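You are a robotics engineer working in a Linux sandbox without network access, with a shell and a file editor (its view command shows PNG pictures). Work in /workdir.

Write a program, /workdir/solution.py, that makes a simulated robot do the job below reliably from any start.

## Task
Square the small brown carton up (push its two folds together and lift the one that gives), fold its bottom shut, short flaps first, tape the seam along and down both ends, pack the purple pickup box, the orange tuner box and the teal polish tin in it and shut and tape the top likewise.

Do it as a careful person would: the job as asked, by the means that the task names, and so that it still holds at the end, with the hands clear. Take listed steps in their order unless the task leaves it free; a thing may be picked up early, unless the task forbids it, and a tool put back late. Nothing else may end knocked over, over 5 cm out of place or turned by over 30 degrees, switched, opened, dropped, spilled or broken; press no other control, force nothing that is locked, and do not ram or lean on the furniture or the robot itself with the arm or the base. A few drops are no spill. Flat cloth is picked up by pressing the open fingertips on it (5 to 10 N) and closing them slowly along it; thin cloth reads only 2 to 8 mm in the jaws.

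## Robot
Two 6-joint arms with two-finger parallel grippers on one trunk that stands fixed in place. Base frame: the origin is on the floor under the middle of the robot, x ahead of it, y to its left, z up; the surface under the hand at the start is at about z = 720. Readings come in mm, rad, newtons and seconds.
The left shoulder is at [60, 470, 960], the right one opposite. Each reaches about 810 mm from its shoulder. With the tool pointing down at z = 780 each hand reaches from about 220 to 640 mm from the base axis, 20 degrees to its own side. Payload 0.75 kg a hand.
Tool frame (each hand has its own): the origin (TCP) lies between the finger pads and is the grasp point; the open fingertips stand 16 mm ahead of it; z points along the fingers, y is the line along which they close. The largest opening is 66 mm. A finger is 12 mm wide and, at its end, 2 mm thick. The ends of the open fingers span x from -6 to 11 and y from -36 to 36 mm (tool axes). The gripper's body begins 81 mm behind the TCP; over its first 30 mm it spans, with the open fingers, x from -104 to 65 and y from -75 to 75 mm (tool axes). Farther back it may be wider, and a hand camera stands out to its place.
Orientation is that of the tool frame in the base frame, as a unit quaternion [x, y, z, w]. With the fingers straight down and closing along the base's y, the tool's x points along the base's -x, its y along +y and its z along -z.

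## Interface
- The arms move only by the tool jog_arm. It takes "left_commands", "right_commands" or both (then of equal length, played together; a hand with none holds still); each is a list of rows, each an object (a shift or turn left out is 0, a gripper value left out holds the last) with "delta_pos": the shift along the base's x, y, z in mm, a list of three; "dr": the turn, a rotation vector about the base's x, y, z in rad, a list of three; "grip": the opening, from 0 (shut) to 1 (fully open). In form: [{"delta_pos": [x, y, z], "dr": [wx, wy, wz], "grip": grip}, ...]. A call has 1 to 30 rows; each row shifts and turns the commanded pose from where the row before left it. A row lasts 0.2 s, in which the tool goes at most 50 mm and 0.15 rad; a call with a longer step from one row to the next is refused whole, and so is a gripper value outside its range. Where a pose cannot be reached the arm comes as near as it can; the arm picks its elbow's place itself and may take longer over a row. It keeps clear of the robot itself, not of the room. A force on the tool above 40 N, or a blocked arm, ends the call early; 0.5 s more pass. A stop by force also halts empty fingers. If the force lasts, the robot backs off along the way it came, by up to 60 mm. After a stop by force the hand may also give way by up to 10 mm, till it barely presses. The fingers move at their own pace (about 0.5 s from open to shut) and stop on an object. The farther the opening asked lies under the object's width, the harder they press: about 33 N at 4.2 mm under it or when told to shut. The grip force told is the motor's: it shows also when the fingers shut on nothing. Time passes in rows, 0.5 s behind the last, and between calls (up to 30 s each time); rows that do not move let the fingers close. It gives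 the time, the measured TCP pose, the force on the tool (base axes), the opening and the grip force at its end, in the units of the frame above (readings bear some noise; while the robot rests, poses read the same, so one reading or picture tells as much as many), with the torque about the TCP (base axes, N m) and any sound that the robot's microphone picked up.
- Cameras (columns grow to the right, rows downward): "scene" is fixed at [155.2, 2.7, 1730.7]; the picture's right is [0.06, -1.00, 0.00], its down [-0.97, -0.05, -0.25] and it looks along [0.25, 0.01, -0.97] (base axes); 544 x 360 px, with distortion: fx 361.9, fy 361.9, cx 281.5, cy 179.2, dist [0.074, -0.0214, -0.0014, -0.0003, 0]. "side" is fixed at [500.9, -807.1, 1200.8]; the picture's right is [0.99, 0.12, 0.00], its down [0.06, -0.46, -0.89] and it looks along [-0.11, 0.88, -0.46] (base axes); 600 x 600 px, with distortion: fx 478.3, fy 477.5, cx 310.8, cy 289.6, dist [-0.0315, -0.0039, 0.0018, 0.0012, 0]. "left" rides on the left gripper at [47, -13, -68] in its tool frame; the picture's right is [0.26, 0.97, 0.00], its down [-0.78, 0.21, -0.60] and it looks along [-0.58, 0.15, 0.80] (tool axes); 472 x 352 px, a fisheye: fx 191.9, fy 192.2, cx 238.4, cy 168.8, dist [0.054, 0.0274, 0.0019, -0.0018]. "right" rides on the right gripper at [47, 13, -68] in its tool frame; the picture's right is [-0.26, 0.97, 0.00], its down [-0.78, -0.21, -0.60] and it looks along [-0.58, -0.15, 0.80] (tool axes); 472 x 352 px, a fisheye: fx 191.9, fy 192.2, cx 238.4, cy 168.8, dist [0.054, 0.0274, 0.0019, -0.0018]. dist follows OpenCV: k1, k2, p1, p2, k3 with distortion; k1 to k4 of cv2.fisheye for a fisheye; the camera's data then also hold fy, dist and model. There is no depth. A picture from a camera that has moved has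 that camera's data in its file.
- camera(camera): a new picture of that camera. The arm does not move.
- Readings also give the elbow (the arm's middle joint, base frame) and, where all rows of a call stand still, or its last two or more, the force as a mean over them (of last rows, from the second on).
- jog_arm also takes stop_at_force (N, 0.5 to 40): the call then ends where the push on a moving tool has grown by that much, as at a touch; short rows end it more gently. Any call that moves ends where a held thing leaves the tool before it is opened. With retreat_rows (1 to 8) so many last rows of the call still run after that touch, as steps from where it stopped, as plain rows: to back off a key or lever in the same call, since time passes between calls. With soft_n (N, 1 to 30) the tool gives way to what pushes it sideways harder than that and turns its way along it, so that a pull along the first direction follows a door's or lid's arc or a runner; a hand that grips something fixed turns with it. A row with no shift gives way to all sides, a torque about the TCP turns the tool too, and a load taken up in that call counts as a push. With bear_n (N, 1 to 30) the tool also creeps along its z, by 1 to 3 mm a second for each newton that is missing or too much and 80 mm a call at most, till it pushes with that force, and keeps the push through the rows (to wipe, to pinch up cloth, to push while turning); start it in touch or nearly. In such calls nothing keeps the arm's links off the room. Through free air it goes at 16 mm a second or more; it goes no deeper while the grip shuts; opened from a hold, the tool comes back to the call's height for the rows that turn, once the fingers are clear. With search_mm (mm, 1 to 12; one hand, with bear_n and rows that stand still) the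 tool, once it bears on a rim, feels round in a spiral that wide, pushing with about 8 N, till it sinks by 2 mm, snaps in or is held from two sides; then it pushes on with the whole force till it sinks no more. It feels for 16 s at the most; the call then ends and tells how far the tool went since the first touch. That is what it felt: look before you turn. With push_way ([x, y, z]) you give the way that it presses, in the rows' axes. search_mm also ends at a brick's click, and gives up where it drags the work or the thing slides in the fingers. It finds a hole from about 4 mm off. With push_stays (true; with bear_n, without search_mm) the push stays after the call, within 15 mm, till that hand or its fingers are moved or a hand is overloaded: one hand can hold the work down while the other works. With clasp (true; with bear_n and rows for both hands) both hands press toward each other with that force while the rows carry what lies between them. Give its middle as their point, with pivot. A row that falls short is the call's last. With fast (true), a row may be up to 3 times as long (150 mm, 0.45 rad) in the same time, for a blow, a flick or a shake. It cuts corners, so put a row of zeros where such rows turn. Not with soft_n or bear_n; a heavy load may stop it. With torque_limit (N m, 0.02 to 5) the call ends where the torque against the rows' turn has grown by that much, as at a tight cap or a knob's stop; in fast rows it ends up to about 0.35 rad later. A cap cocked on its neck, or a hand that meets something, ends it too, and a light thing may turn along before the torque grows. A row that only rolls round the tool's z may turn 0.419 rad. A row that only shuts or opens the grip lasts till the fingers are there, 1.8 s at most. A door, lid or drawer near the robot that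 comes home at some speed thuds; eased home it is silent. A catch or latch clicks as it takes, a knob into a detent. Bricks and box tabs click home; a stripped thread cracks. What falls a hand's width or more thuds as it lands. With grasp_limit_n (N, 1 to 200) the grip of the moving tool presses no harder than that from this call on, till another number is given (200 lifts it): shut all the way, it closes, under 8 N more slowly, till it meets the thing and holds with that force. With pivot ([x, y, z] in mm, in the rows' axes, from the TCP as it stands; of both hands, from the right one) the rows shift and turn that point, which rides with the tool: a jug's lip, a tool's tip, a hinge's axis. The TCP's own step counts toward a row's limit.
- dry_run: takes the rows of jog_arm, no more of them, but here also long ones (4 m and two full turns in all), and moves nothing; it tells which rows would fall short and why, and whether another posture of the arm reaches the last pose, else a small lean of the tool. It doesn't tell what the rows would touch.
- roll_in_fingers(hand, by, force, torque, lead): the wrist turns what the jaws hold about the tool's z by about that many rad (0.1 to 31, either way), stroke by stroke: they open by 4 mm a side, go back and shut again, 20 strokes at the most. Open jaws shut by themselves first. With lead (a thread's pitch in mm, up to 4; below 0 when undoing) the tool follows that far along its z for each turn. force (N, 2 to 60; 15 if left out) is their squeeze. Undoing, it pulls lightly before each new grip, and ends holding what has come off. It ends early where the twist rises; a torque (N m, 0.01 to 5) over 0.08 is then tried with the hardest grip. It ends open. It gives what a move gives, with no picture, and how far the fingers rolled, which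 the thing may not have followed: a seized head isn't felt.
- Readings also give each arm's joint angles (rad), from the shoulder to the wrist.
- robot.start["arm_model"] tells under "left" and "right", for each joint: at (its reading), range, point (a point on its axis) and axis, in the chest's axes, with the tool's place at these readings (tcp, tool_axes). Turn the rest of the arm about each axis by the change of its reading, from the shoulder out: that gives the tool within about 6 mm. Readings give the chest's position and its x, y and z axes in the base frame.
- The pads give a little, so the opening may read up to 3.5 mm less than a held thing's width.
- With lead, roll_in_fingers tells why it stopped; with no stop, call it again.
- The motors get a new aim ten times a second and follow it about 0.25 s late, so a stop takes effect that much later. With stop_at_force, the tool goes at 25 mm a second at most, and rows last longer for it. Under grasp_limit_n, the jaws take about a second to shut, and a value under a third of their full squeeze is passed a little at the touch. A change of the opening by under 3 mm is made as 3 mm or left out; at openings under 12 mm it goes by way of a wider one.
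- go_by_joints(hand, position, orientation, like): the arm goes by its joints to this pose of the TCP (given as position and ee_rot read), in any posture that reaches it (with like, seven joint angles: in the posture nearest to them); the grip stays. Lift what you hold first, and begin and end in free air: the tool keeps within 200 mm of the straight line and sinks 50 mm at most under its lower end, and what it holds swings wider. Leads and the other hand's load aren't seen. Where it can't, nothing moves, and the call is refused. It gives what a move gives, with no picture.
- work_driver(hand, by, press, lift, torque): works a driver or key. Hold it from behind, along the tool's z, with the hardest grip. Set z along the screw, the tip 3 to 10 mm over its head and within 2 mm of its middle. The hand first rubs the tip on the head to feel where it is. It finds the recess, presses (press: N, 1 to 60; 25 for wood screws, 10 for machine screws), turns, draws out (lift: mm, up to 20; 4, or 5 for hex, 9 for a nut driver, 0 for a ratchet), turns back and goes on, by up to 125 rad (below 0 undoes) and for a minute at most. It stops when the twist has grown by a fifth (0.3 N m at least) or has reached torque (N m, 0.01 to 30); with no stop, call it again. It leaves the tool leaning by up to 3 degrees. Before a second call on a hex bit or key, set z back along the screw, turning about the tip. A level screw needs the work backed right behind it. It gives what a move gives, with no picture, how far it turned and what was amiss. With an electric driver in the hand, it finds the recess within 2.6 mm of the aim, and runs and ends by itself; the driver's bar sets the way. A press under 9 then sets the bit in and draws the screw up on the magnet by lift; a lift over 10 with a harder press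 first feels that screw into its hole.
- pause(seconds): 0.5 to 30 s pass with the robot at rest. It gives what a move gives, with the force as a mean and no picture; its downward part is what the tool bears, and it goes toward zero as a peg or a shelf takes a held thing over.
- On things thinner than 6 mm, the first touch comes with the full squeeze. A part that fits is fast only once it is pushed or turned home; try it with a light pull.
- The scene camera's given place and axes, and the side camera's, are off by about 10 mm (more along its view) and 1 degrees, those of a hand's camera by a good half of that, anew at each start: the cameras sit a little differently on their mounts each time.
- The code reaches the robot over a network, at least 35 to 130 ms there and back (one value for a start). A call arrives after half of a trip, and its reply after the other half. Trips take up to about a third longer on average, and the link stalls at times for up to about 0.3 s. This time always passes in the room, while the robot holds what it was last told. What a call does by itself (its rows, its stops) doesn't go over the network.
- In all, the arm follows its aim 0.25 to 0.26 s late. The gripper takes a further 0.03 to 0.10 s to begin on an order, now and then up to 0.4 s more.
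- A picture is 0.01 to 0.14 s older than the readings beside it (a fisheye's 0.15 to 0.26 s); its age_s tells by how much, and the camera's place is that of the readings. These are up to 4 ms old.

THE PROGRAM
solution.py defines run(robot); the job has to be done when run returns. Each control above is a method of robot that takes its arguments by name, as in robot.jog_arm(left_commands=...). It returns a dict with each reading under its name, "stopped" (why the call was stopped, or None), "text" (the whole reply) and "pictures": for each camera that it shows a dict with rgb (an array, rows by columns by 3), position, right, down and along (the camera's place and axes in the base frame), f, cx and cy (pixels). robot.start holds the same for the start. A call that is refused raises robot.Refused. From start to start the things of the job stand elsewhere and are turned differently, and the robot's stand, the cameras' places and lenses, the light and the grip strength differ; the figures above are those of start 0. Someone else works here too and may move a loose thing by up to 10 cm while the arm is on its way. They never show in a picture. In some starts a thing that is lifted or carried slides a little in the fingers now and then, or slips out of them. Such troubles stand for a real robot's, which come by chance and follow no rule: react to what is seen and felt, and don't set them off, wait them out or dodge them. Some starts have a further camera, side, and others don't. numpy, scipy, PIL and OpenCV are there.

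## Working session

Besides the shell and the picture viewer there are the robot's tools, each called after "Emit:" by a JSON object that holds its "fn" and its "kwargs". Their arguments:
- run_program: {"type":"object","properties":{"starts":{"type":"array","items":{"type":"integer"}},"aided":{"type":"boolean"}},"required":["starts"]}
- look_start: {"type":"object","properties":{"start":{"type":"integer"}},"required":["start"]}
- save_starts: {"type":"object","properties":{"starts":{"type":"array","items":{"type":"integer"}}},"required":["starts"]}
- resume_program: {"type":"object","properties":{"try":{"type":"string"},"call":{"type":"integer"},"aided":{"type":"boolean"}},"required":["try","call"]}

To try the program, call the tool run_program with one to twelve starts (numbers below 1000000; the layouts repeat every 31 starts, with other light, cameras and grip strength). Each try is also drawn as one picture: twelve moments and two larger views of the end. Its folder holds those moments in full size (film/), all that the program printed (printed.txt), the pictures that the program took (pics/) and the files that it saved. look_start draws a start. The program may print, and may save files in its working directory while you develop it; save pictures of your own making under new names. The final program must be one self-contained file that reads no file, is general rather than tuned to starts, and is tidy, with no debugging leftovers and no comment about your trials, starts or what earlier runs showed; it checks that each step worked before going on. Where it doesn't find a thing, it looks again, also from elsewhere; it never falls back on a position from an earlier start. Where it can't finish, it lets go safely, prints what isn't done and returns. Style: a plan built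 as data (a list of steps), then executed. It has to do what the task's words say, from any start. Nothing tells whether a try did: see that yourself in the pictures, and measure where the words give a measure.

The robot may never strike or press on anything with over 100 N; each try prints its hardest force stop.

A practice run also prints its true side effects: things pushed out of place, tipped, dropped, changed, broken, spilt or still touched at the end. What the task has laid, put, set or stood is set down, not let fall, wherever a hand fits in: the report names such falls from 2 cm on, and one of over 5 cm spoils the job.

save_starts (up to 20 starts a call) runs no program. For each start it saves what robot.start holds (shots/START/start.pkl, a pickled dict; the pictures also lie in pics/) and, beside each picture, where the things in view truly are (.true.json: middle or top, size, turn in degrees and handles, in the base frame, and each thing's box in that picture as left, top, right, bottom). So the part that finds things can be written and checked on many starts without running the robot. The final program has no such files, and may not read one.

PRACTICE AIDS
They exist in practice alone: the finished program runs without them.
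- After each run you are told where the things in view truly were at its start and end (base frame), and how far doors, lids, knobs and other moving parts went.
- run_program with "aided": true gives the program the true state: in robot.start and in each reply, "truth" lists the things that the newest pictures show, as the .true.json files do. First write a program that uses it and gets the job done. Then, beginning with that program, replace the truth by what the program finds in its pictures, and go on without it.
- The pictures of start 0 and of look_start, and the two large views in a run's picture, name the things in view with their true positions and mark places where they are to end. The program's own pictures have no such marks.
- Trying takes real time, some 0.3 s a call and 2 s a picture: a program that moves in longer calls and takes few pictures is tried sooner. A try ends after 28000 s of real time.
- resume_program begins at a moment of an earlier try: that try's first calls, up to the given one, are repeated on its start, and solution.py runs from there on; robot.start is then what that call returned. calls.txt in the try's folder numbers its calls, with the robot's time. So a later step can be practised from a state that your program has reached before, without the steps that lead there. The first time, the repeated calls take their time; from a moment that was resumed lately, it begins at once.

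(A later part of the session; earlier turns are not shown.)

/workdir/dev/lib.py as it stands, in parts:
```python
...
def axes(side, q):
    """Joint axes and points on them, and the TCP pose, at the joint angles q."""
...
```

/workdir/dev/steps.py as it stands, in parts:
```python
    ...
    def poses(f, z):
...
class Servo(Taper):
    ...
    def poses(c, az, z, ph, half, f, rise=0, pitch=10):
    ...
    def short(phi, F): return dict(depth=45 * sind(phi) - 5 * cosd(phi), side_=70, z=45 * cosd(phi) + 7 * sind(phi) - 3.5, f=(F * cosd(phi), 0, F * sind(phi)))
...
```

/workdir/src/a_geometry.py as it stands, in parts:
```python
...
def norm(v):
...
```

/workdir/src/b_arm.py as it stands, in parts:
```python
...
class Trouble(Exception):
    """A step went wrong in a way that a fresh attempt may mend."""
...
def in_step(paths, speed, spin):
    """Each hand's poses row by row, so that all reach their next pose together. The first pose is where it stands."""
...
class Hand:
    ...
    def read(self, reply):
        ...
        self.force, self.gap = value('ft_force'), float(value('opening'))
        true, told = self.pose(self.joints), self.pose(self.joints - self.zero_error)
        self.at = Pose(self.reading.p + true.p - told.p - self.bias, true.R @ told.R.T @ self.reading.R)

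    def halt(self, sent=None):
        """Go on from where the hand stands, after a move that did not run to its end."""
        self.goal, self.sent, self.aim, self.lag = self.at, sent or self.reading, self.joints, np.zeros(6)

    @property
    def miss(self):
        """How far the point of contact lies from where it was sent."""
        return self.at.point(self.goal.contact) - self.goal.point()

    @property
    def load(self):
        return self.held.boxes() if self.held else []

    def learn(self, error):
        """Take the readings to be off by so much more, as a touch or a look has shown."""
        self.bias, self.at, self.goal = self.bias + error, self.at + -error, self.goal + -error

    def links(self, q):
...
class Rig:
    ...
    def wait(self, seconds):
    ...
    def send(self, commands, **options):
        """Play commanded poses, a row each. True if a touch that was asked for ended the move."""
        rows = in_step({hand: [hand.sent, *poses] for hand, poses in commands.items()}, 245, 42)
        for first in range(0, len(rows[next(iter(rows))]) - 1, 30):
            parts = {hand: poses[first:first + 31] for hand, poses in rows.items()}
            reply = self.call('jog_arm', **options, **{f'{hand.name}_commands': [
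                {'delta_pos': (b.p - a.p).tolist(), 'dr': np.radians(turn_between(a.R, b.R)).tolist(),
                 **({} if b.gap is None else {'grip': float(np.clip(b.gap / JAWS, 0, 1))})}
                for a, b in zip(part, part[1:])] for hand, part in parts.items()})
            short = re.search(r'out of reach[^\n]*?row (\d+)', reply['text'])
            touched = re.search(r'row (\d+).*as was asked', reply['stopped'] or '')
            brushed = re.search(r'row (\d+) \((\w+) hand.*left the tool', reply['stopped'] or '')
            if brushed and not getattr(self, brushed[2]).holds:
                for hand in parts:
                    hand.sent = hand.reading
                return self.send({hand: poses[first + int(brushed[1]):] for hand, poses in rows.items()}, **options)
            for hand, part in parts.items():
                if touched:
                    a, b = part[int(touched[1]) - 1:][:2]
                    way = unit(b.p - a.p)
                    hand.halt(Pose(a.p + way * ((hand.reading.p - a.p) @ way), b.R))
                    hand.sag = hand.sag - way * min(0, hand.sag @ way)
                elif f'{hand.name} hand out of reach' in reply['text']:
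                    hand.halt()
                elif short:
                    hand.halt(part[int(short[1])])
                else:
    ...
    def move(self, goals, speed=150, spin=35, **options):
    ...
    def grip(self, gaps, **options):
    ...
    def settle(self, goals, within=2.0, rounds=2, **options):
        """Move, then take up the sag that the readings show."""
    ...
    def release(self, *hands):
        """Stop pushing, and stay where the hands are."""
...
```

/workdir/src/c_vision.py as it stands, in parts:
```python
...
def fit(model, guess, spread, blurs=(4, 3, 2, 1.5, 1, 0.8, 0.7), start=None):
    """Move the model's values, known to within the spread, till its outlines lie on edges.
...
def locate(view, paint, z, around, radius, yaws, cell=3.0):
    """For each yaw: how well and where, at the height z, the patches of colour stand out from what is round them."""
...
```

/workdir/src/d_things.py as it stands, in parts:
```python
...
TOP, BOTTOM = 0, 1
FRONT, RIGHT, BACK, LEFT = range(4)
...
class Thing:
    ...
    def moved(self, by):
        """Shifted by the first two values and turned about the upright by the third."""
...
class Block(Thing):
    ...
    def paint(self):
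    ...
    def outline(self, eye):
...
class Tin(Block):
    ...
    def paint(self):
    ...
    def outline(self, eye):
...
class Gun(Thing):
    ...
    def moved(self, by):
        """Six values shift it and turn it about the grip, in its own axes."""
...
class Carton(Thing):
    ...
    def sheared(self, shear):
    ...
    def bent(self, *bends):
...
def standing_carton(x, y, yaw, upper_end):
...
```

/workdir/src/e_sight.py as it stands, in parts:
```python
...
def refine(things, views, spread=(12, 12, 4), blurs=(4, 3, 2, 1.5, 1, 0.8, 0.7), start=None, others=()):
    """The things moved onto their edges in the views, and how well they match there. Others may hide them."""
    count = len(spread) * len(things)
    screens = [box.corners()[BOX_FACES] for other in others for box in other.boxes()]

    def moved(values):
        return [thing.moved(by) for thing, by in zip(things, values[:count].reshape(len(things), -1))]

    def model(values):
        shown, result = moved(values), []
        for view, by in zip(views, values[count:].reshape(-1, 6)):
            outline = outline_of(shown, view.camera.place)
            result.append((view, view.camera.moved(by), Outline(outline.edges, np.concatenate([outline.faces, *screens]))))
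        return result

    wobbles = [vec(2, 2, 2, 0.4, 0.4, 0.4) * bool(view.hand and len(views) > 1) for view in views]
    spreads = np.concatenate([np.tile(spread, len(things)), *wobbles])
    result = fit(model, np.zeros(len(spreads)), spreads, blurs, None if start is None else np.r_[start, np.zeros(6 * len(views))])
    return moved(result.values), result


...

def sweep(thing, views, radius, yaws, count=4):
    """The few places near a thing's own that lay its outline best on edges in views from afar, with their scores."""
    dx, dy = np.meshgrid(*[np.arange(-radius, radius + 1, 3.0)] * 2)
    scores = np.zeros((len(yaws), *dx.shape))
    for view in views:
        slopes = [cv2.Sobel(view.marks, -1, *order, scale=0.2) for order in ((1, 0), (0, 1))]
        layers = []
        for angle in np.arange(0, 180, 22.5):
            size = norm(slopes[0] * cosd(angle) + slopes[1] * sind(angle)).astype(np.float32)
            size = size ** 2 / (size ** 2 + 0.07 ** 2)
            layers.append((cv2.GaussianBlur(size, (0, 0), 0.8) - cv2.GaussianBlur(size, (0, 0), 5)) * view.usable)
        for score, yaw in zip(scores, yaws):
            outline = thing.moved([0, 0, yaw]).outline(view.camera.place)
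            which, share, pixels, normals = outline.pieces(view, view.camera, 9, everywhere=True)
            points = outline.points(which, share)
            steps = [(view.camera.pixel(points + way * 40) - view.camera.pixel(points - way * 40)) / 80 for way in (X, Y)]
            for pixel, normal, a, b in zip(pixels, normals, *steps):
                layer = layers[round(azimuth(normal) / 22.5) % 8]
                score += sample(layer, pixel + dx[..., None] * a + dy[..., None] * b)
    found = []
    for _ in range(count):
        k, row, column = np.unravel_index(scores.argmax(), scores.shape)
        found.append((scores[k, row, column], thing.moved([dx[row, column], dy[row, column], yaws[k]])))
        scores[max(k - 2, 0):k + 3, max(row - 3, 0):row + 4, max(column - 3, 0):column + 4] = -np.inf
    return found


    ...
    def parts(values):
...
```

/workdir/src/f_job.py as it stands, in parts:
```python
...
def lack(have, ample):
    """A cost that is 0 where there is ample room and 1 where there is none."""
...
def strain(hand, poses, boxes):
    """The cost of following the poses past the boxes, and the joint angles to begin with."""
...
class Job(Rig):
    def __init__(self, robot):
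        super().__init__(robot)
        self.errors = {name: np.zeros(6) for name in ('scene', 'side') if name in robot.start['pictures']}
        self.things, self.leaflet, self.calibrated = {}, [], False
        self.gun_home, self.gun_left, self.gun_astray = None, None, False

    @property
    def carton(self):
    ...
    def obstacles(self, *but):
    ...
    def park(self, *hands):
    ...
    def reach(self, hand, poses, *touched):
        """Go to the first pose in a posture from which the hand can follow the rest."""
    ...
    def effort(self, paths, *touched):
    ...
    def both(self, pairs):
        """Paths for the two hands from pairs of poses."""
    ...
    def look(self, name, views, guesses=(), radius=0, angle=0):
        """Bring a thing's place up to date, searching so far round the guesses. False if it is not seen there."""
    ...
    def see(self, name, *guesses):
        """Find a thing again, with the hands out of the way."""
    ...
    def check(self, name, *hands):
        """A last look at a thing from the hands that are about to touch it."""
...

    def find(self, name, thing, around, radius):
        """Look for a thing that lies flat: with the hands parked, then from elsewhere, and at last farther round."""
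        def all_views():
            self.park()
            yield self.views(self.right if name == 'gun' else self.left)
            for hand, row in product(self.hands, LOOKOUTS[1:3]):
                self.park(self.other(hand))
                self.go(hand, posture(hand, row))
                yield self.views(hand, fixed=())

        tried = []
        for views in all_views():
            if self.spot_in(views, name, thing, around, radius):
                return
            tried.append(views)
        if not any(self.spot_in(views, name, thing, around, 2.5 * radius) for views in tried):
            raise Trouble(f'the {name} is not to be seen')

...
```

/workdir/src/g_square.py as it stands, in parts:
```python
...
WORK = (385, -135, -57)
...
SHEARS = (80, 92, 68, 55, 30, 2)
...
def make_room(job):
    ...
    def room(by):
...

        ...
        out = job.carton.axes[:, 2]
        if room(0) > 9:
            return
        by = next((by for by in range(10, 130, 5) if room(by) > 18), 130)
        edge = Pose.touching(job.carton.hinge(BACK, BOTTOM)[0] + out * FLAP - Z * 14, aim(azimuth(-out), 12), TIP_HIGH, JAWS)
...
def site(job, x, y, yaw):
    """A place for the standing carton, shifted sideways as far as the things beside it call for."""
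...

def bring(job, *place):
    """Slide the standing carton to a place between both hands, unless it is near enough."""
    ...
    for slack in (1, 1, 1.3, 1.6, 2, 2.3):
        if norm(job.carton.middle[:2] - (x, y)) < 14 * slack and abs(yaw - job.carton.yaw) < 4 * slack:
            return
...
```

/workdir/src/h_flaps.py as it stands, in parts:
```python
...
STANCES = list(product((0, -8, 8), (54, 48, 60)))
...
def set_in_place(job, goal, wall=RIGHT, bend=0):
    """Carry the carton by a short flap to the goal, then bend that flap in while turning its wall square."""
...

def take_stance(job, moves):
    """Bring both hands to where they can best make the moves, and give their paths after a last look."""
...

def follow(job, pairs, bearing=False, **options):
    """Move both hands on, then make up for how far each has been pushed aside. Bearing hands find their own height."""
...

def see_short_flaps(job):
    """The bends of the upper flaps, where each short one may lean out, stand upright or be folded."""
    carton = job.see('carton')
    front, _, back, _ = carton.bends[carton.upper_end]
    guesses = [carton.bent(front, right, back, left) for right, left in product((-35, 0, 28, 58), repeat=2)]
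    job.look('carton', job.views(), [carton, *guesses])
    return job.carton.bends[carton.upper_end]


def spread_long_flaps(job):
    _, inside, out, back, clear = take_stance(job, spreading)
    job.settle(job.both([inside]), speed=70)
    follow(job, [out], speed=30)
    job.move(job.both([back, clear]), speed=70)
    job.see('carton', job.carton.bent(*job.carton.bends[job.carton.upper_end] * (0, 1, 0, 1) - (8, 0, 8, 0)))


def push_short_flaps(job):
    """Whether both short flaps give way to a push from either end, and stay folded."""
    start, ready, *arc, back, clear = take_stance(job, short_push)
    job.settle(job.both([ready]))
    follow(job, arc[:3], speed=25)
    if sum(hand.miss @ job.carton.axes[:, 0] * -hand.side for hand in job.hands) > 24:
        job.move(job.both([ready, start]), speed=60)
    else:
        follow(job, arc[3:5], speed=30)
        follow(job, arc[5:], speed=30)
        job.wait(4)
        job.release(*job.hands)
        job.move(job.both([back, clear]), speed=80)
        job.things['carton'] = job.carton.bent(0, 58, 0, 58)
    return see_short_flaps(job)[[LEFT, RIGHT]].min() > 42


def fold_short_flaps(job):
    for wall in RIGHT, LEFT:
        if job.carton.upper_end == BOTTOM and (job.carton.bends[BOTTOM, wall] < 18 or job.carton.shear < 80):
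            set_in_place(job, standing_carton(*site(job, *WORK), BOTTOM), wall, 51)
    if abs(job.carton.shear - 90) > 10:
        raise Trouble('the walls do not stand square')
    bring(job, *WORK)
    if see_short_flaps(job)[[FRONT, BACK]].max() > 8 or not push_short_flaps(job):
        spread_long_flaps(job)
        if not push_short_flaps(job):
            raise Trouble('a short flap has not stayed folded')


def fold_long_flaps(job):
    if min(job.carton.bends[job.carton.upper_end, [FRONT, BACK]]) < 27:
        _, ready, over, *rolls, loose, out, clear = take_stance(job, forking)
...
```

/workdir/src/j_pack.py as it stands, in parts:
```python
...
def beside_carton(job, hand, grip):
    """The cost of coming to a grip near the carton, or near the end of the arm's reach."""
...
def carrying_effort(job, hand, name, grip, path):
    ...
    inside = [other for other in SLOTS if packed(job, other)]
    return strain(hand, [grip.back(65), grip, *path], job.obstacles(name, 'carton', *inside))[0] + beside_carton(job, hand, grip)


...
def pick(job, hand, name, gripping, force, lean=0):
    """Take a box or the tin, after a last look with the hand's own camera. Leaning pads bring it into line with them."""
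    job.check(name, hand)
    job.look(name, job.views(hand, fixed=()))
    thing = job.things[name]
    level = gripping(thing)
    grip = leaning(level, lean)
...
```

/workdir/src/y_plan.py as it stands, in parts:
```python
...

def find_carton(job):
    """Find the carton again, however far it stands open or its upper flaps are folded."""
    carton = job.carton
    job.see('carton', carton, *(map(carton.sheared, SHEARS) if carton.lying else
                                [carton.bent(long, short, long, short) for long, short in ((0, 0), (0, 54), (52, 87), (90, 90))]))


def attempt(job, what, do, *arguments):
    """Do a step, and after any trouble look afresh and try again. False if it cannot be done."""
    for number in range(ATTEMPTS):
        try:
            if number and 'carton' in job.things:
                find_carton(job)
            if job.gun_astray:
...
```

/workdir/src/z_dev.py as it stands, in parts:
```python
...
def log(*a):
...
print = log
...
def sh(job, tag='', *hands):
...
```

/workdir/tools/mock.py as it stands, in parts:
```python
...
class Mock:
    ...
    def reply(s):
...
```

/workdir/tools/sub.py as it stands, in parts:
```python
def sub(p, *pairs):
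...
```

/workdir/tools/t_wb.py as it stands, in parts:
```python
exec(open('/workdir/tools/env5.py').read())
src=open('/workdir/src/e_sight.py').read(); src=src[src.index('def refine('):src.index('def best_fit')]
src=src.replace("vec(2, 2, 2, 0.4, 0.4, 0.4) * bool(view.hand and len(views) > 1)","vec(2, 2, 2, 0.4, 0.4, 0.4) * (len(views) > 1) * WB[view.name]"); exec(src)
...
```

```bash
cd /workdir; rm -rf bak_src_093; cp -r src bak_src_093; cat > /tmp/e1.py <<'E'
exec(open('/workdir/tools/sub.py').read())
sub('b_arm.py',("""            short = re.search(r'out of reach[^\\n]*?row (\\d+)', reply['text'])
            touched = re.search(r'row (\\d+).*as was asked', reply['stopped'] or '')
""","""            short = re.search(r'out of reach[^\\n]*?row (\\d+)', reply['text'])
            misses = re.findall(r'short by ([\\d.]+) mm and ([\\d.]+) rad', reply['text'])
            touched = re.search(r'row (\\d+).*as was asked', reply['stopped'] or '')
"""),("""            for hand, part in parts.items():
                if touched:
""","""            if short and misses and not reply['stopped'] and (np.array(misses, float) <= (12, 0.06)).all():
                rest = {hand: poses[first + int(short[1]) + 1:] for hand, poses in rows.items()}
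                for hand, part in parts.items():
                    hand.sent = hand.reading if f'{hand.name} hand out of reach' in reply['text'] else part[int(short[1])]
                    if hand.sent is hand.reading and not rest[hand]:
                        hand.halt()
                return self.send(rest, **options)
            for hand, part in parts.items():
                if touched:
"""),('''"""Play commanded poses, a row each. True if a touch that was asked for ended the move."""''',
'''"""Play commanded poses, a row each, and go on after one that falls a little short. True if a wanted touch ended it."""'''))
sub('e_sight.py',("bool(view.hand and len(views) > 1)","(view.name != 'scene' and len(views) > 1)"),
("def sweep(thing","""def fit_close(thing, view):
    \"\"\"A box or the tin as a hand sees it from close by, and how well its edges and colours match.

    At this range a few mm shift the picture far, so the fit starts from many places and heights.\"\"\"
    def model(by):
        camera = view.camera.moved([0, 0, by[3], 0, 0, 0])
        return [(view, camera, thing.moved(by[:3]).outline(camera.place))]

    starts = product(range(-10, 11, 5), range(-10, 11, 5), [0], (-5, 2, 9))
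    result = max((fit(model, np.zeros(4), (8, 8, 3, 6), start=start) for start in starts), key=lambda result: result.score)
    found = thing.moved(result.values[:3])
    top = found.middle[2] + found.size[2] / 2 - result.values[3]
    return found, result.match + locate(view, found.paint(), top, found.middle, 0, [found.yaw], 2.5)[0][0]


def sweep(thing"""))
sub('f_job.py',("""        self.gun_home, self.gun_left, self.gun_astray = None, None, False
""","""        self.gun_home, self.gun_left, self.gun_astray = None, None, False
        self.work, self.creased, self.doubted = None, set(), []
"""),("""    def find(self, name""","""    def check_closely(self, name, hand):
        \"\"\"A last look at a box or the tin. A poor match stops the hand, but only once at the same place.\"\"\"
        before = self.things[name]
        found, match = fit_close(before, *self.views(hand, fixed=()))
        log('  close', name, '%.2f' % match, (found.middle - before.middle).round())
        if match < 0.7 and all(norm(place - before.middle) > 10 for place in self.doubted):
            self.doubted.append(before.middle)
            raise Trouble(f'the {name} has moved')
        self.things[name] = found
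        return found

    def find(self, name"""))
sub('j_pack.py',("""    job.check(name, hand)
    job.look(name, job.views(hand, fixed=()))
    thing = job.things[name]
""","""    thing = job.check_closely(name, hand)
"""),("""    return strain(hand, [grip.back(65), grip, *path], job.obstacles(name, 'carton', *inside))[0] + beside_carton(job, hand, grip)
""","""    span = max(map(hand.span, in_step({hand: [grip, *path]}, 200, 50)[hand]))
    return (strain(hand, [grip.back(65), grip, *path], job.obstacles(name, 'carton', *inside))[0]
            + beside_carton(job, hand, grip) + 2 * lack(595 - span, 25))
"""))
sub('g_square.py',("if room(0) > 9:","if room(0) > 13:"),("if room(by) > 18), 130)","if room(by) > 22), 130)"),
("def bring(job, *place):","def bring(job, *place, ease=1):"),
("""        if norm(job.carton.middle[:2] - (x, y)) < 14 * slack and abs(yaw - job.carton.yaw) < 4 * slack:""",
"""        if max(norm(job.carton.middle[:2] - (x, y)) / 14, abs(yaw - job.carton.yaw) / 4) < max(slack, ease):"""))
s=open('/workdir/src/h_flaps.py').read()
a,b=s.index('def take_stance'),s.index('def follow(')
s=s[:a]+'''def see_short_flaps(job):
    """See from both ends whether each short flap leans out, stands upright or is folded."""
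    views = job.views(*job.hands, fixed=['scene'])
    for wall in RIGHT, LEFT:
        bends = job.carton.upper_bends
        job.look('carton', views, [job.carton.bent(*np.where(np.arange(4) == wall, bend, bends)) for bend in (-35, 0, 28, 62)])


def take_stance(job, moves):
    """Bring both hands to where they can best make the moves, and give their paths after a last look."""
    stances = {}
    for hand in job.hands:
        stances[hand] = min(STANCES, key=lambda stance: job.effort({hand: moves(job.carton, hand, stance)}, 'carton')
                            + STANCES.index(stance) / 50)
        job.reach(hand, moves(job.carton, hand, stances[hand]), 'carton')
    log('  stances', *stances.values())
    if job.carton.upper_bends[[FRONT, BACK]].max() < 15:
        see_short_flaps(job)
    carton = job.check('carton', *job.hands)
    return list(zip(*(moves(carton, hand, stances[hand]) for hand in job.hands)))


'''+s[b:]
a=s.index('def see_short_flaps(job):\n    """The bends')
s=s[:a]+'''def spread_long_flaps(job):
    _, inside, out, back, clear = take_stance(job, spreading)
    job.settle(job.both([inside]), speed=70)
    follow(job, [out], speed=30)
    job.move(job.both([back, clear]), speed=70)
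    job.see('carton', job.carton.bent(*job.carton.upper_bends * (0, 1, 0, 1) - (8, 0, 8, 0)))


def push_short_flaps(job, start, ready, *rest):
    """Push both short flaps in from either end, unless they catch on the long ones."""
    *arc, back, clear = rest
    job.settle(job.both([ready]))
    follow(job, arc[:3], speed=25)
    if sum(hand.miss @ job.carton.axes[:, 0] * -hand.side for hand in job.hands) > 24:
        job.move(job.both([ready, start]), speed=60)
    else:
        follow(job, arc[3:5], speed=30)
        follow(job, arc[5:], speed=30)
        job.wait(4)
        job.release(*job.hands)
        job.move(job.both([back, clear]), speed=80)
        job.things['carton'] = job.carton.bent(0, 62, 0, 62)
    job.see('carton')


def fold_short_flaps(job):
    for wall in RIGHT, LEFT:
        if job.carton.upper_end == BOTTOM and (wall not in job.creased or job.carton.shear < 80):
            set_in_place(job, standing_carton(*site(job, *WORK), BOTTOM), wall, 51)
            job.creased.add(wall)
    if abs(job.carton.shear - 90) > 10:
        raise Trouble('the walls do not stand square')
    for again in (False, True, True):
        bring(job, *WORK, ease=1 + again)
        path = take_stance(job, short_push)
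        front, right, back, left = job.carton.upper_bends
        if min(right, left) > 42:
            return
        if again or max(front, back) > 8:
            spread_long_flaps(job)
            path = take_stance(job, short_push)
        push_short_flaps(job, *path)
    raise Trouble('a short flap has not stayed folded')


def roll_long_flaps(job):
    """Roll the long flaps part of the way over the short ones, which would else stand in their way."""
    _, ready, over, *rolls, loose, out, clear = take_stance(job, forking)
    job.settle(job.both([ready]))
    job.move(job.both([over]), speed=50)
    sags, pressing, easing = [hand.sag for hand in job.hands], rolls[:-4], rolls[-4:]
    try:
        for pair in pressing:
            follow(job, [pair], bearing=True, speed=35, spin=20)
        job.wait(5)
    except Trouble as trouble:
        print(f'rolling the long flaps: {trouble}')
        easing = easing[1:]
    job.left.sag, job.right.sag = sags
    for pair in easing:
        job.move(job.both([pair]), speed=40)
        sh(job, 'eased', *job.hands)
    job.move(job.both([loose]), speed=30)
    sh(job, 'loose', *job.hands)
    job.move(job.both([out, clear]), speed=60)
    job.see('carton', *(job.carton.bent(long, short, long, short) for long, short in ((27, 85), (12, 72), (0, 62))))
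    if job.carton.upper_bends[[FRONT, BACK]].min() < 12:
        raise Trouble('a long flap has not come over the short ones')


def fold_long_flaps(job):
    bring(job, *WORK, ease=2)
    if job.carton.upper_bends[[FRONT, BACK]].min() < 20:
        roll_long_flaps(job)
    _, ready, *arc, back, clear = take_stance(job, long_push)
    job.settle(job.both([ready]))
    for part in (arc[:2], arc[2:4], arc[4:]):
        follow(job, part, speed=30)
    job.wait(5)
    job.release(*job.hands)
    job.move(job.both([back, clear]), speed=80)
    job.see('carton', job.carton.bent(54, 87, 54, 87), job.carton.bent(30, 80, 30, 80))
    if job.carton.upper_bends[[FRONT, BACK]].min() < 42:
        raise Trouble('a long flap has not stayed folded')
'''
open('/workdir/src/h_flaps.py','w').write(s)
sub('d_things.py',("""    @property
    def lying(self):""","""    @property
    def upper_bends(self):
        return self.bends[self.upper_end]

    @property
    def lying(self):"""))
s=open('/workdir/src/y_plan.py').read()
a,b=s.index('def find_carton'),s.index('def attempt(')
s=s[:a]+'''def find_carton(job):
    """Find the carton again, however far it stands open or its upper flaps are folded."""
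    carton = job.carton
    shapes = [carton.sheared(shear) for shear in SHEARS] if carton.lying else [
        carton.bent(long, short, long, short) for long, short in ((0, 0), (0, 25), (0, 62), (25, 86), (52, 87))]
    job.park()
    views = job.views()
    places = [place for shape in [carton, *shapes] for _, place in sweep(shape, views, 90, np.arange(-30, 31, 3), 2)]
    if not job.look('carton', views, [carton, *places]):
        job.see('carton', carton, *shapes)


'''+s[b:]
open('/workdir/src/y_plan.py','w').write(s)
E
python3 /tmp/e1.py; grep -n "bends\[.*upper_end" src/[a-y]*.py | cut -c1-190; grep -n "job.work" src/*.py | cut -c1-120; cat src/i_tape.py
```

```text
src/d_things.py:163:        return self.bends[self.upper_end]
src/d_things.py:182:            carton.bends[self.upper_end, :len(by) - 4] += by[4:]
src/d_things.py:217:        return replace(self.moved([0, 0, 0, 0, *(bends - self.bends[self.upper_end])]), tape=False)
src/d_things.py:224:        folded = not self.lying and self.bends[self.upper_end, [FRONT, BACK]].max() > 42
src/h_flaps.py:19:        first = carton.bends[carton.upper_end, wall]
src/h_flaps.py:42:    bends = job.carton.bends[job.carton.upper_end].copy()
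src/h_flaps.py:60:    bend = carton.bends[carton.upper_end, LEFT if hand.side > 0 else RIGHT]
src/i_tape.py:326:    return min(shares) > 0.8 and job.carton.bends[carton.upper_end].min() > 78
src/g_square.py:37:    out, goal = carton.axes[:, 2], standing_carton(*job.work, BOTTOM).moved([0, 0, 180])
src/g_square.py:134:    job.work = site(job, *WORK)
src/g_square.py:215:    job.things['carton'] = stood = standing_carton(*job.work, BOTTOM)


# ---------------------------------------------------------------------------------------------------------------------
# Taping. The gun runs from the right end to the left one, held from the near side.
# ---------------------------------------------------------------------------------------------------------------------
TAPING = (388, -148, -49)
PITCH, LIFTED, SEAT = 40, 27, -4.5
ON_TOP, ON_END = 11.5, LONG / 2 + CARD + 12

# Stages of the roller: along the seam, above the flaps, the gun's lean ahead, the push ahead and down, and how far it
# is aimed to the far side to make up for the gun's twisting in the jaws.
READY = [(-190, 50, -10), (-150, 22, -15), (-140, -56, -15, 0, 0, -3)]
FIRST_END = [(-ON_END, -56, -15, 4, 0, -1), (-ON_END, -56, -15, 8, 0, 2), (-ON_END, -4, -15, 8, 0, 6)]
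FIRST_CORNER = [(-ON_END, -4, -14, 0, 0, 0), (-135, 24, -14)]
FIRST_HALF = [(-60, ON_TOP, 0, 1, 8, 5), (-12, ON_TOP, 0, 1, 8, 5), (-12, ON_TOP, 0, 0, 8, 4)]
SECOND_HALF = [(40, ON_TOP, 10, 1, 8, 2), (70, ON_TOP, 28, 2, 8, 2), (88, ON_TOP, 45, 1, 7, 3), (108, ON_TOP, 53, 1, 7, 4)]
SECOND_CORNER = [(120, 13, 53, 0, 1, 5), (144, 8, 53, 0, 0, 2)]
SECOND_END = [(ON_END, -16, 54, -4, 0, 3), (ON_END, -16, 54, -8, 0, 7), (ON_END, -35, 54, -8, 1, 11), (ON_END, -62, 48, -8, 1, 13)]
CUT = [(ON_END, -62, 41, -7, 0, 12), (ON_END, -61, 34, -7, 0, 12), (ON_END + 3, -60, 26, -6, 0, 10)]


def held_gun(pitch):
    """The gun in the tool's axes, pitched so far toward the fingertips."""
    axes = np.column_stack([vec(cosd(pitch), 0, sind(pitch)), -Y, vec(sind(pitch), 0, -cosd(pitch))])
    return Gun(-axes @ Gun.GRIP, axes)


def twisted(held, R, force):
    """The held gun as it prises the jaws apart under its weight and a push of the roller."""
    moment = np.cross(held.point(*Gun.ROLL), R.T @ -Z * held.weight) + np.cross(held.point(*Gun.ROLLER), R.T @ -force)
    angle = np.sign(moment[2]) * np.interp(abs(moment[2]), (0, 300, 600, 1100, 2000), (0, 1.5, 8, 15, 18))
    return held.moved(np.r_[np.zeros(3), held.axes[2] * angle - Y * abs(angle) / 6])


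def rolling(carton, held, along, height, lean, ahead=0, down=0, aside=0):
    travel = -carton.axes[:, 0]
    u, w = -Z * cosd(lean) - travel * sind(lean), Z * sind(lean) - travel * cosd(lean)
    axes, force = np.column_stack([u, w, np.cross(u, w)]), travel * ahead - Z * down
    gun = twisted(held, axes @ held.axes.T, force)
    point = carton.middle + Z * (LONG_HINGE + CARD / 2 + height) + travel * along + np.cross(travel, Z) * aside
    return Pose.touching(point, axes @ gun.axes.T, gun.point(*Gun.ROLLER), None, force)


def lifting(gun, pitch, twist, draw=0):
    """The hand's way down to the handle, and up with it while the roller's end stays on the table, drawn so far back."""
    def raised(steep):
        axes = flat @ turn(Y, steep)
        shift = (flat - axes) @ vec(199, 0, -21) - flat[:, 0] * np.interp(steep, (0, 24), (0, draw))
        return Pose(gun.point(*Gun.GRIP) + shift, axes @ held_gun(min(steep, pitch)).axes.T)

    flat = turn(Z, twist) @ gun.axes
    return [replace(raised(0) + Z * 110, gap=52), *map(raised, np.linspace(0, pitch + LIFTED, 7))]


def carrying(low, ready, held, sense):
    """From the gun's home to the carton, keeping it so steep that it does not pivot in the fingers."""
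    before, after = (azimuth(pose.R @ held.axes[:, 2]) for pose in (low, ready))
    whole, hub = (after - before) % 360 - 360 * (sense < 0), ready.p - vec(0, 70, 0)
    start = low + Z * 80
    return [replace(start.turned(Z, whole * share, start.p), p=start.p + (hub - start.p) * (share, share, share ** 0.5))
            for share in np.linspace(0, 1, 7)] + [ready]


def fetching(job, gun, held, twist, draw, sense):
    lift = lifting(gun, 90 - np.degrees(np.arccos(held.axes[2, 0])), twist, draw)
    return lift, carrying(lift[-1], rolling(job.carton, held, *READY[0]), held, sense)


def best_fetch(job, gun, held, limit=16):
    """The twist of the hand against the handle, how far it draws the gun back, and the sense in which the wrist then rolls."""
    def cost(choice):
        path = sum(fetching(job, gun, held, *choice), [])
        room = job.right.track(in_step({job.right: path}, 200, 50)[job.right], False)[1]
        return lack(room, 0.09) + abs(choice[0]) / 30 + choice[1] / 300

    return min(product(range(-limit, limit + 1, 2), (0, 30, 60, 90), (1, -1)), key=cost)


def holding_down(carton, along, aside, stance, gap):
    """The left hand's way onto the shut flaps, so far along the seam and toward the far side."""
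    travel = -carton.axes[:, 0]
    point = carton.middle + Z * (LONG_HINGE + CARD / 2) + travel * along + np.cross(travel, Z) * aside
    pose = Pose.touching(point, aim(carton.yaw + stance[0], *stance[1:]), TIP_LOW, gap)
    return [pose + Z * (25 if aside else 62), replace(pose, force=-Z * 6), replace(pose, force=-Z * 18)]


def gun_below(job):
    """A last look at the lying gun, from just above its handle."""
    before = job.things['gun']
    if not job.spot_in(job.views(job.right, fixed=()), 'gun', before, before.middle, 40) or norm(job.things['gun'].middle - before.middle) > 22:
        raise Trouble('the gun has moved')
    return job.things['gun']


def grip_handle(job, grip, force):
    """Grasp the lying gun. If someone else has moved it, it now belongs where it lies."""
    if job.gun_left and norm(job.things['gun'].middle - job.gun_left.middle) > 25:
        job.gun_home = job.things['gun']
    job.gun_left = None
    job.settle({job.right: grip + Z * 4}, speed=70)
    job.feel(job.right, grip + -Z * 9)
    job.move({job.right: grip}, speed=20)
    job.grasp(job.right, 'gun', 14, 30, force)


def take_gun(job):
    """Lift the handle in a light grip till the gun has its pitch, then hold it fast and bring it to the carton."""
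    hand, held, gun = job.right, held_gun(PITCH), job.things['gun']
    twist, draw, sense = best_fetch(job, gun, held)
    job.reach(hand, sum(fetching(job, gun, held, twist, draw, sense), []), 'gun')
    twist += gun.yaw - gun_below(job).yaw
    (_, grip, *lift), carry = fetching(job, job.things['gun'], held, twist, draw, sense)
    grip_handle(job, grip, 15)
    rg(job, 'grasped %s %s/%s' % (twist, sense, draw))
    hand.held = held
    job.settle({hand: lift}, speed=60, spin=15)
    rg(job, 'raised')
    job.grasp(hand, 'gun', 14, 30)
    job.move({hand: carry}, spin=30)
    rg(job, 'ready')


def put_gun_back(job):
    hand, travel = job.right, -job.carton.axes[:, 0]
    (above, flat, *lift, raised), carry = fetching(job, job.gun_home, hand.held, *best_fetch(job, job.gun_home, hand.held, 20))
    over = carry[-1] + travel * ((hand.goal.point(hand.held.point(*Gun.ROLLER)) - carry[-1].point()) @ travel)
    nearest = min(range(len(carry)), key=lambda k: norm(turn_between(carry[k].R, hand.goal.R)))
    way = [over + Z * 35, carry[-1] + Z * 35] * (nearest >= len(carry) - 2) + carry[nearest::-1]
    job.move({hand: [*way, raised + Z * 40]}, spin=30)
    job.settle({hand: raised + Z * 3}, speed=30)
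    rg(job, 'over home')
    job.grip({hand: 0}, grasp_limit_n=15)
    job.move({hand: lift[::-1]}, speed=50, spin=14)
    hand.held = None
    job.settle({hand: flat + Z * 3}, speed=25)
    rg(job, 'down')
    job.let_go(hand, 52)
    job.things['gun'] = job.gun_home
    job.move({hand: above}, speed=90)


def slide_gun(job, goal):
    """Take the lying gun by its handle and slide it to the goal, turned as nearly like it as the wrist allows."""
    def sliding(gun, twists):
        return [*lifting(gun, 0, twists[0])[:2], lifting(goal, 0, twists[1])[1]]

    hand, gun = job.right, job.things['gun']
    twists = min(product(range(-16, 17, 8), repeat=2),
                 key=lambda twists: job.effort({hand: sliding(gun, twists)}, 'gun') + np.abs(twists).sum() / 50)
    job.reach(hand, sliding(gun, twists), 'gun')
    _, grip, end = sliding(gun_below(job), twists)
    grip_handle(job, grip, 200)
    job.settle({hand: end}, speed=40, spin=12)
    rg(job, 'slid')
    job.let_go(hand, 52)
    job.things['gun'] = goal
    job.shift({hand: Z * 110}, speed=90)
    job.find_again('gun')


def straighten_gun(job):
    """Slide the gun to where it was taken from, if it has come down elsewhere."""
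    for _ in range(3):
        gun, home = job.things['gun'], job.gun_home
        if norm(gun.middle - home.middle) < 34 and abs(wrap(gun.yaw - home.yaw)) < 24:
            job.gun_left = gun
            return
        slide_gun(job, home)
    raise Trouble('the gun does not slide into its place')


def follow_gun(job):
    """See with the right hand's own camera how the gun has shifted in its jaws. A twist in them does not last."""
    hand, (view,) = job.right, job.views(job.right, fixed=())
    gun = before = twisted(hand.held, hand.at.R, np.zeros(3)).carried(hand.at)
    for _ in range(3):
        gun, clear = on_handle(gun, view)
    job.noted('gun', gun, Fit(0, clear, 0, 0, 0))
    if clear > 1.5 and norm(gun.point(*Gun.ROLLER) - before.point(*Gun.ROLLER)) < 45:
        shift, turned = gun.point(*Gun.GRIP) - before.point(*Gun.GRIP), turn_between(before.axes, gun.axes)
        hand.held = hand.held.moved(np.r_[shift @ before.axes, np.clip(turned @ before.axes, (-45, -45, -1.5), (45, 45, 1.5))])


def look_at_gun(job, seat=0):
    """See how far the gun has slid and pitched in the right hand. Across the handle the jaws seat it."""
    hand, views = job.right, job.views(job.left, fixed=['scene'])
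    views[1].leave_out(job.carton.faces()[:4].reshape(-1, 3), 2)
    (slid, _, sunk, pitched, _), share = tinted(twisted(hand.held, hand.at.R, np.zeros(3)).carried(hand.at), views)
    if share < 0.5:
        raise Trouble('the gun does not sit in the hand as it should')
    hand.held = hand.held.moved([slid, seat, sunk, 0, pitched, 0])
    job.noted('gun', twisted(hand.held, hand.at.R, np.zeros(3)).carried(hand.at), Fit(0, share, 0, 0, 0))


def hold_down(job, along, aside, stances, gap, stages):
    """Press the left fingers on the flaps, clear of the right hand and the gun at the stages."""
    left, right = job.hands
    busy = right.track([rolling(job.carton, right.held, *stage) for stage in stages], False)[0]
    boxes = job.obstacles('carton') + [box for q in busy for box in right.boxes(q)]
    stance = min(stances, key=lambda stance: round(strain(left, holding_down(job.carton, along, aside, stance, gap), boxes)[0], 1))
    job.reach(left, holding_down(job.carton, along, aside, stance, gap), 'carton')
    above, *press = holding_down(job.carton if aside else job.check('carton', left), along, aside, stance, gap)
    job.settle({left: above})
    job.move({left: press}, speed=35)
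    sh(job, 'held %s' % (stance,), left)
    job.things['carton'] = job.carton.bent(90, 90, 90, 90)


def roll(job, stages, speed=30, move=Job.move):
    """Take the roller through the stages, with the gun leaning a little less where the arm would be stretched straight."""
    hand = job.right
    for along, height, lean, *push in stages:
        poses = [rolling(job.carton, hand.held, along, height, lean - less, *push) for less in range(6)]
        move(job, {hand: next((pose for pose in poses if hand.span(pose) < 586), poses[-1])}, speed=speed, spin=14)
        rg(job, (along, height, lean, *push))
        if abs(hand.miss @ job.carton.axes[:, 0]) > 34:
            raise Trouble('the roller is not where it should be on the carton')


def land_on_first_end(job):
    roll(job, READY[2:], 60, Job.settle)
    return FIRST_END


def land_on_top(job):
    """Set the roller down just beyond the first edge; farther on, if it drops off the edge. The stages from there on."""
    for along in (-85, -72, -60):
        roll(job, [(along, 24, -6, 0, 0, 2)], move=Job.settle)
        roll(job, [(along, ON_TOP, -6, 0, 6, 3)])
        if job.right.miss[2] > -5:
            return FIRST_HALF
        roll(job, FIRST_CORNER[-1:])
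    raise Trouble('the roller does not come to rest on the flaps')


def land_on_second_end(job):
    """Bring the roller against the second end just under the edge; lower, if it rides up. The stages from there on."""
    for height in (-16, -25, -34):
        roll(job, [(144, height, 53, 0, 0, -1)], move=Job.settle)
        roll(job, [(ON_END - 4, height, 54, 0, 0, 1), (ON_END, height, 54, -3, 0, 3)])
        if job.right.miss @ job.carton.axes[:, 0] < 12:
            return [(stage[0], min(stage[1], height), *stage[2:]) for stage in SECOND_END]
        roll(job, SECOND_CORNER[-1:])
    raise Trouble('the roller does not come to rest on the end')


def lay(job, land, retreat):
    """Land the roller and roll on, listening for the tape coming off the roll. If it stays silent, try to either side."""
    for aside in (-11, 22, -11):
        stages, job.sounds = land(job), ''
        roll(job, stages)
        if 'rip' in job.sounds:
            return
        roll(job, [retreat])
        job.right.learn(np.cross(Z, job.carton.axes[:, 0]) * aside)
    raise Trouble('the tape does not take hold')


def tape_first_half(job):
    hold_down(job, 40, 0, [(0, 42), (0, 38), (0, 47)], JAWS, FIRST_HALF[-1:])
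    roll(job, READY[1:2], 80, Job.settle)
    job.check('carton', job.left)
    look_at_gun(job, SEAT)
    lay(job, land_on_first_end, (-142, -4, -15))
    roll(job, FIRST_CORNER)
    follow_gun(job)
    lay(job, land_on_top, (-14, 28, 0))


def tape_second_half(job):
    left = job.left
    job.release(left)
    job.shift({left: Z * 30 - job.carton.axes[:, 0] * 25}, speed=60)
    job.shift({left: np.cross(Z, job.carton.axes[:, 0]) * 110}, speed=90)
    hold_down(job, 10, 53, product((-45, -55, -35), (54, 48, 60), (-45, 0)), 0, FIRST_HALF[-1:] + SECOND_HALF + CUT[:1])
    roll(job, SECOND_HALF + SECOND_CORNER)
    follow_gun(job)
    lay(job, land_on_second_end, (148, -58, 50))
    roll(job, CUT)


def lift_off(job):
    """Take the gun out and up from wherever it is at the carton, and only then the hand that holds the carton."""
    left, right = job.hands
    gun, carton = twisted(right.held, right.at.R, np.zeros(3)).carried(right.at), job.carton
    along, aside, height = (gun.point(*Gun.ROLLER) - carton.middle - Z * LONG_HINGE) @ turn(Z, carton.yaw + 180)
    if abs(along) < 175 and abs(aside) < 70 and height < 50:
        out = along if height > -10 and abs(along) < 100 else 160 if along > 0 else -150
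        lean = np.degrees(np.arcsin(gun.axes[:, 0] @ carton.axes[:, 0]))
        roll(job, [(out, height + 6, min(lean, 45)), (out, 60, min(lean, 20))], 70)
    job.release(left)
    job.shift({left: Z * np.clip(carton.middle[2] + LONG_HINGE + 75 - left.at.p[2], 0, 60)})
    job.park(left)
    sh(job, 'left off')


def stripe(view, start, end, across):
    """The share of the way from start to end on which a band of strong colour, or of gloss, stands out from the card beside it."""
    def contrast(middle):
        band, beside = abs(offsets - middle) < 16, abs(offsets - middle) > 32
        colour, tone = (np.median(values[:, band], 1) - np.median(values[:, beside], 1) for values in (strength, brightness))
        return colour + tone.clip(0)

    offsets = np.arange(-62, 63, 2.0)
    pixels = view.camera.pixel(np.linspace(start, end, 12)[:, None] + offsets[:, None] * across)
    strength, brightness = sample(view.redness + view.yellowness, pixels), sample(view.tone, pixels)
    best = max(map(contrast, range(-16, 17, 4)), key=np.mean)
    log('  stripe', view.name, (best * 100).round())
    return np.mean(best > 0.18)


def taped(job):
    """Whether tape shows along the seam and down both ends, and the flaps stay flat."""
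    job.park()
    carton = job.carton
    top, along, across = carton.middle + Z * LONG_HINGE, carton.axes[:, 0], np.cross(Z, carton.axes[:, 0])
    if stripe(job.views(fixed=['scene'])[0], top - along * 96, top + along * 96, across) < 1:
        return False
    for hand in job.hands:
        job.reach(hand, [replace(from_end(carton, hand, (0, 48), -90, 70, 30), gap=JAWS)])
    views = job.views(*job.hands)
    job.look('carton', views)
    job.park()
    edges = [top - along * hand.side * (LONG / 2 + CARD) for hand in job.hands]
    shares = [stripe(view, edge - Z * 8, edge - Z * 44, across) for view, edge in zip(views[-2:], edges)]
    return min(shares) > 0.8 and job.carton.bends[carton.upper_end].min() > 78


def tape(job):
    bring(job, *TAPING)
    if taped(job):
        return
    job.find_again('gun')
    take_gun(job)
    tape_first_half(job)
    tape_second_half(job)
    lift_off(job)
    put_gun_back(job)
    job.find_again('gun')
    job.see('carton')
    if not taped(job):
        raise Trouble('the tape does not hold the seam and both ends')
```

```bash
cd /workdir && cat mk.sh final.sh && echo "RETRY=1; ATTEMPTS=4" > dev/x.py; ./mk.sh; python3 -m py_compile solution.py && python3 tools/undef.py | grep -v "unused local"; wc -l src/*.py
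```

```text
#!/bin/bash
cd /workdir; cat src/[a-z]_*.py dev/x.py > solution.py; python3 -m py_compile solution.py
#!/bin/bash
# the clean program: the source without the harness and its log lines
cd /workdir; cat src/[a-y]_*.py | grep -vE '^\s*(sh|rg|ri|rs|rf|log)\(|\.noted(_trouble)?\(|# dev$' > solution.py; python3 -m py_compile solution.py && wc -l solution.py
undefined SPY in log 2787
undefined SPY in gauge 2844
undefined SPY in truth_of 2848
undefined SPY in sh 2856
undefined SPY in rs 2858
undefined SPY in true_gun 2871
undefined SPY in rg 2873
undefined SPY in rf 2878
undefined SPY in ri 2882
undefined SPY in noted 2886
undefined SPY in noted_trouble 2894
undefined SPY in run 2897
never used: ['RETRY', 'os', 'run']
members never used: ['persistent_id', 'persistent_load']
    90 src/a_geometry.py
   370 src/b_arm.py
   256 src/c_vision.py
   272 src/d_things.py
   286 src/e_sight.py
   232 src/f_job.py
   263 src/g_square.py
   215 src/h_flaps.py
   342 src/i_tape.py
   256 src/j_pack.py
   109 src/k_fallen.py
    90 src/y_plan.py
   136 src/z_dev.py
  2917 total
```

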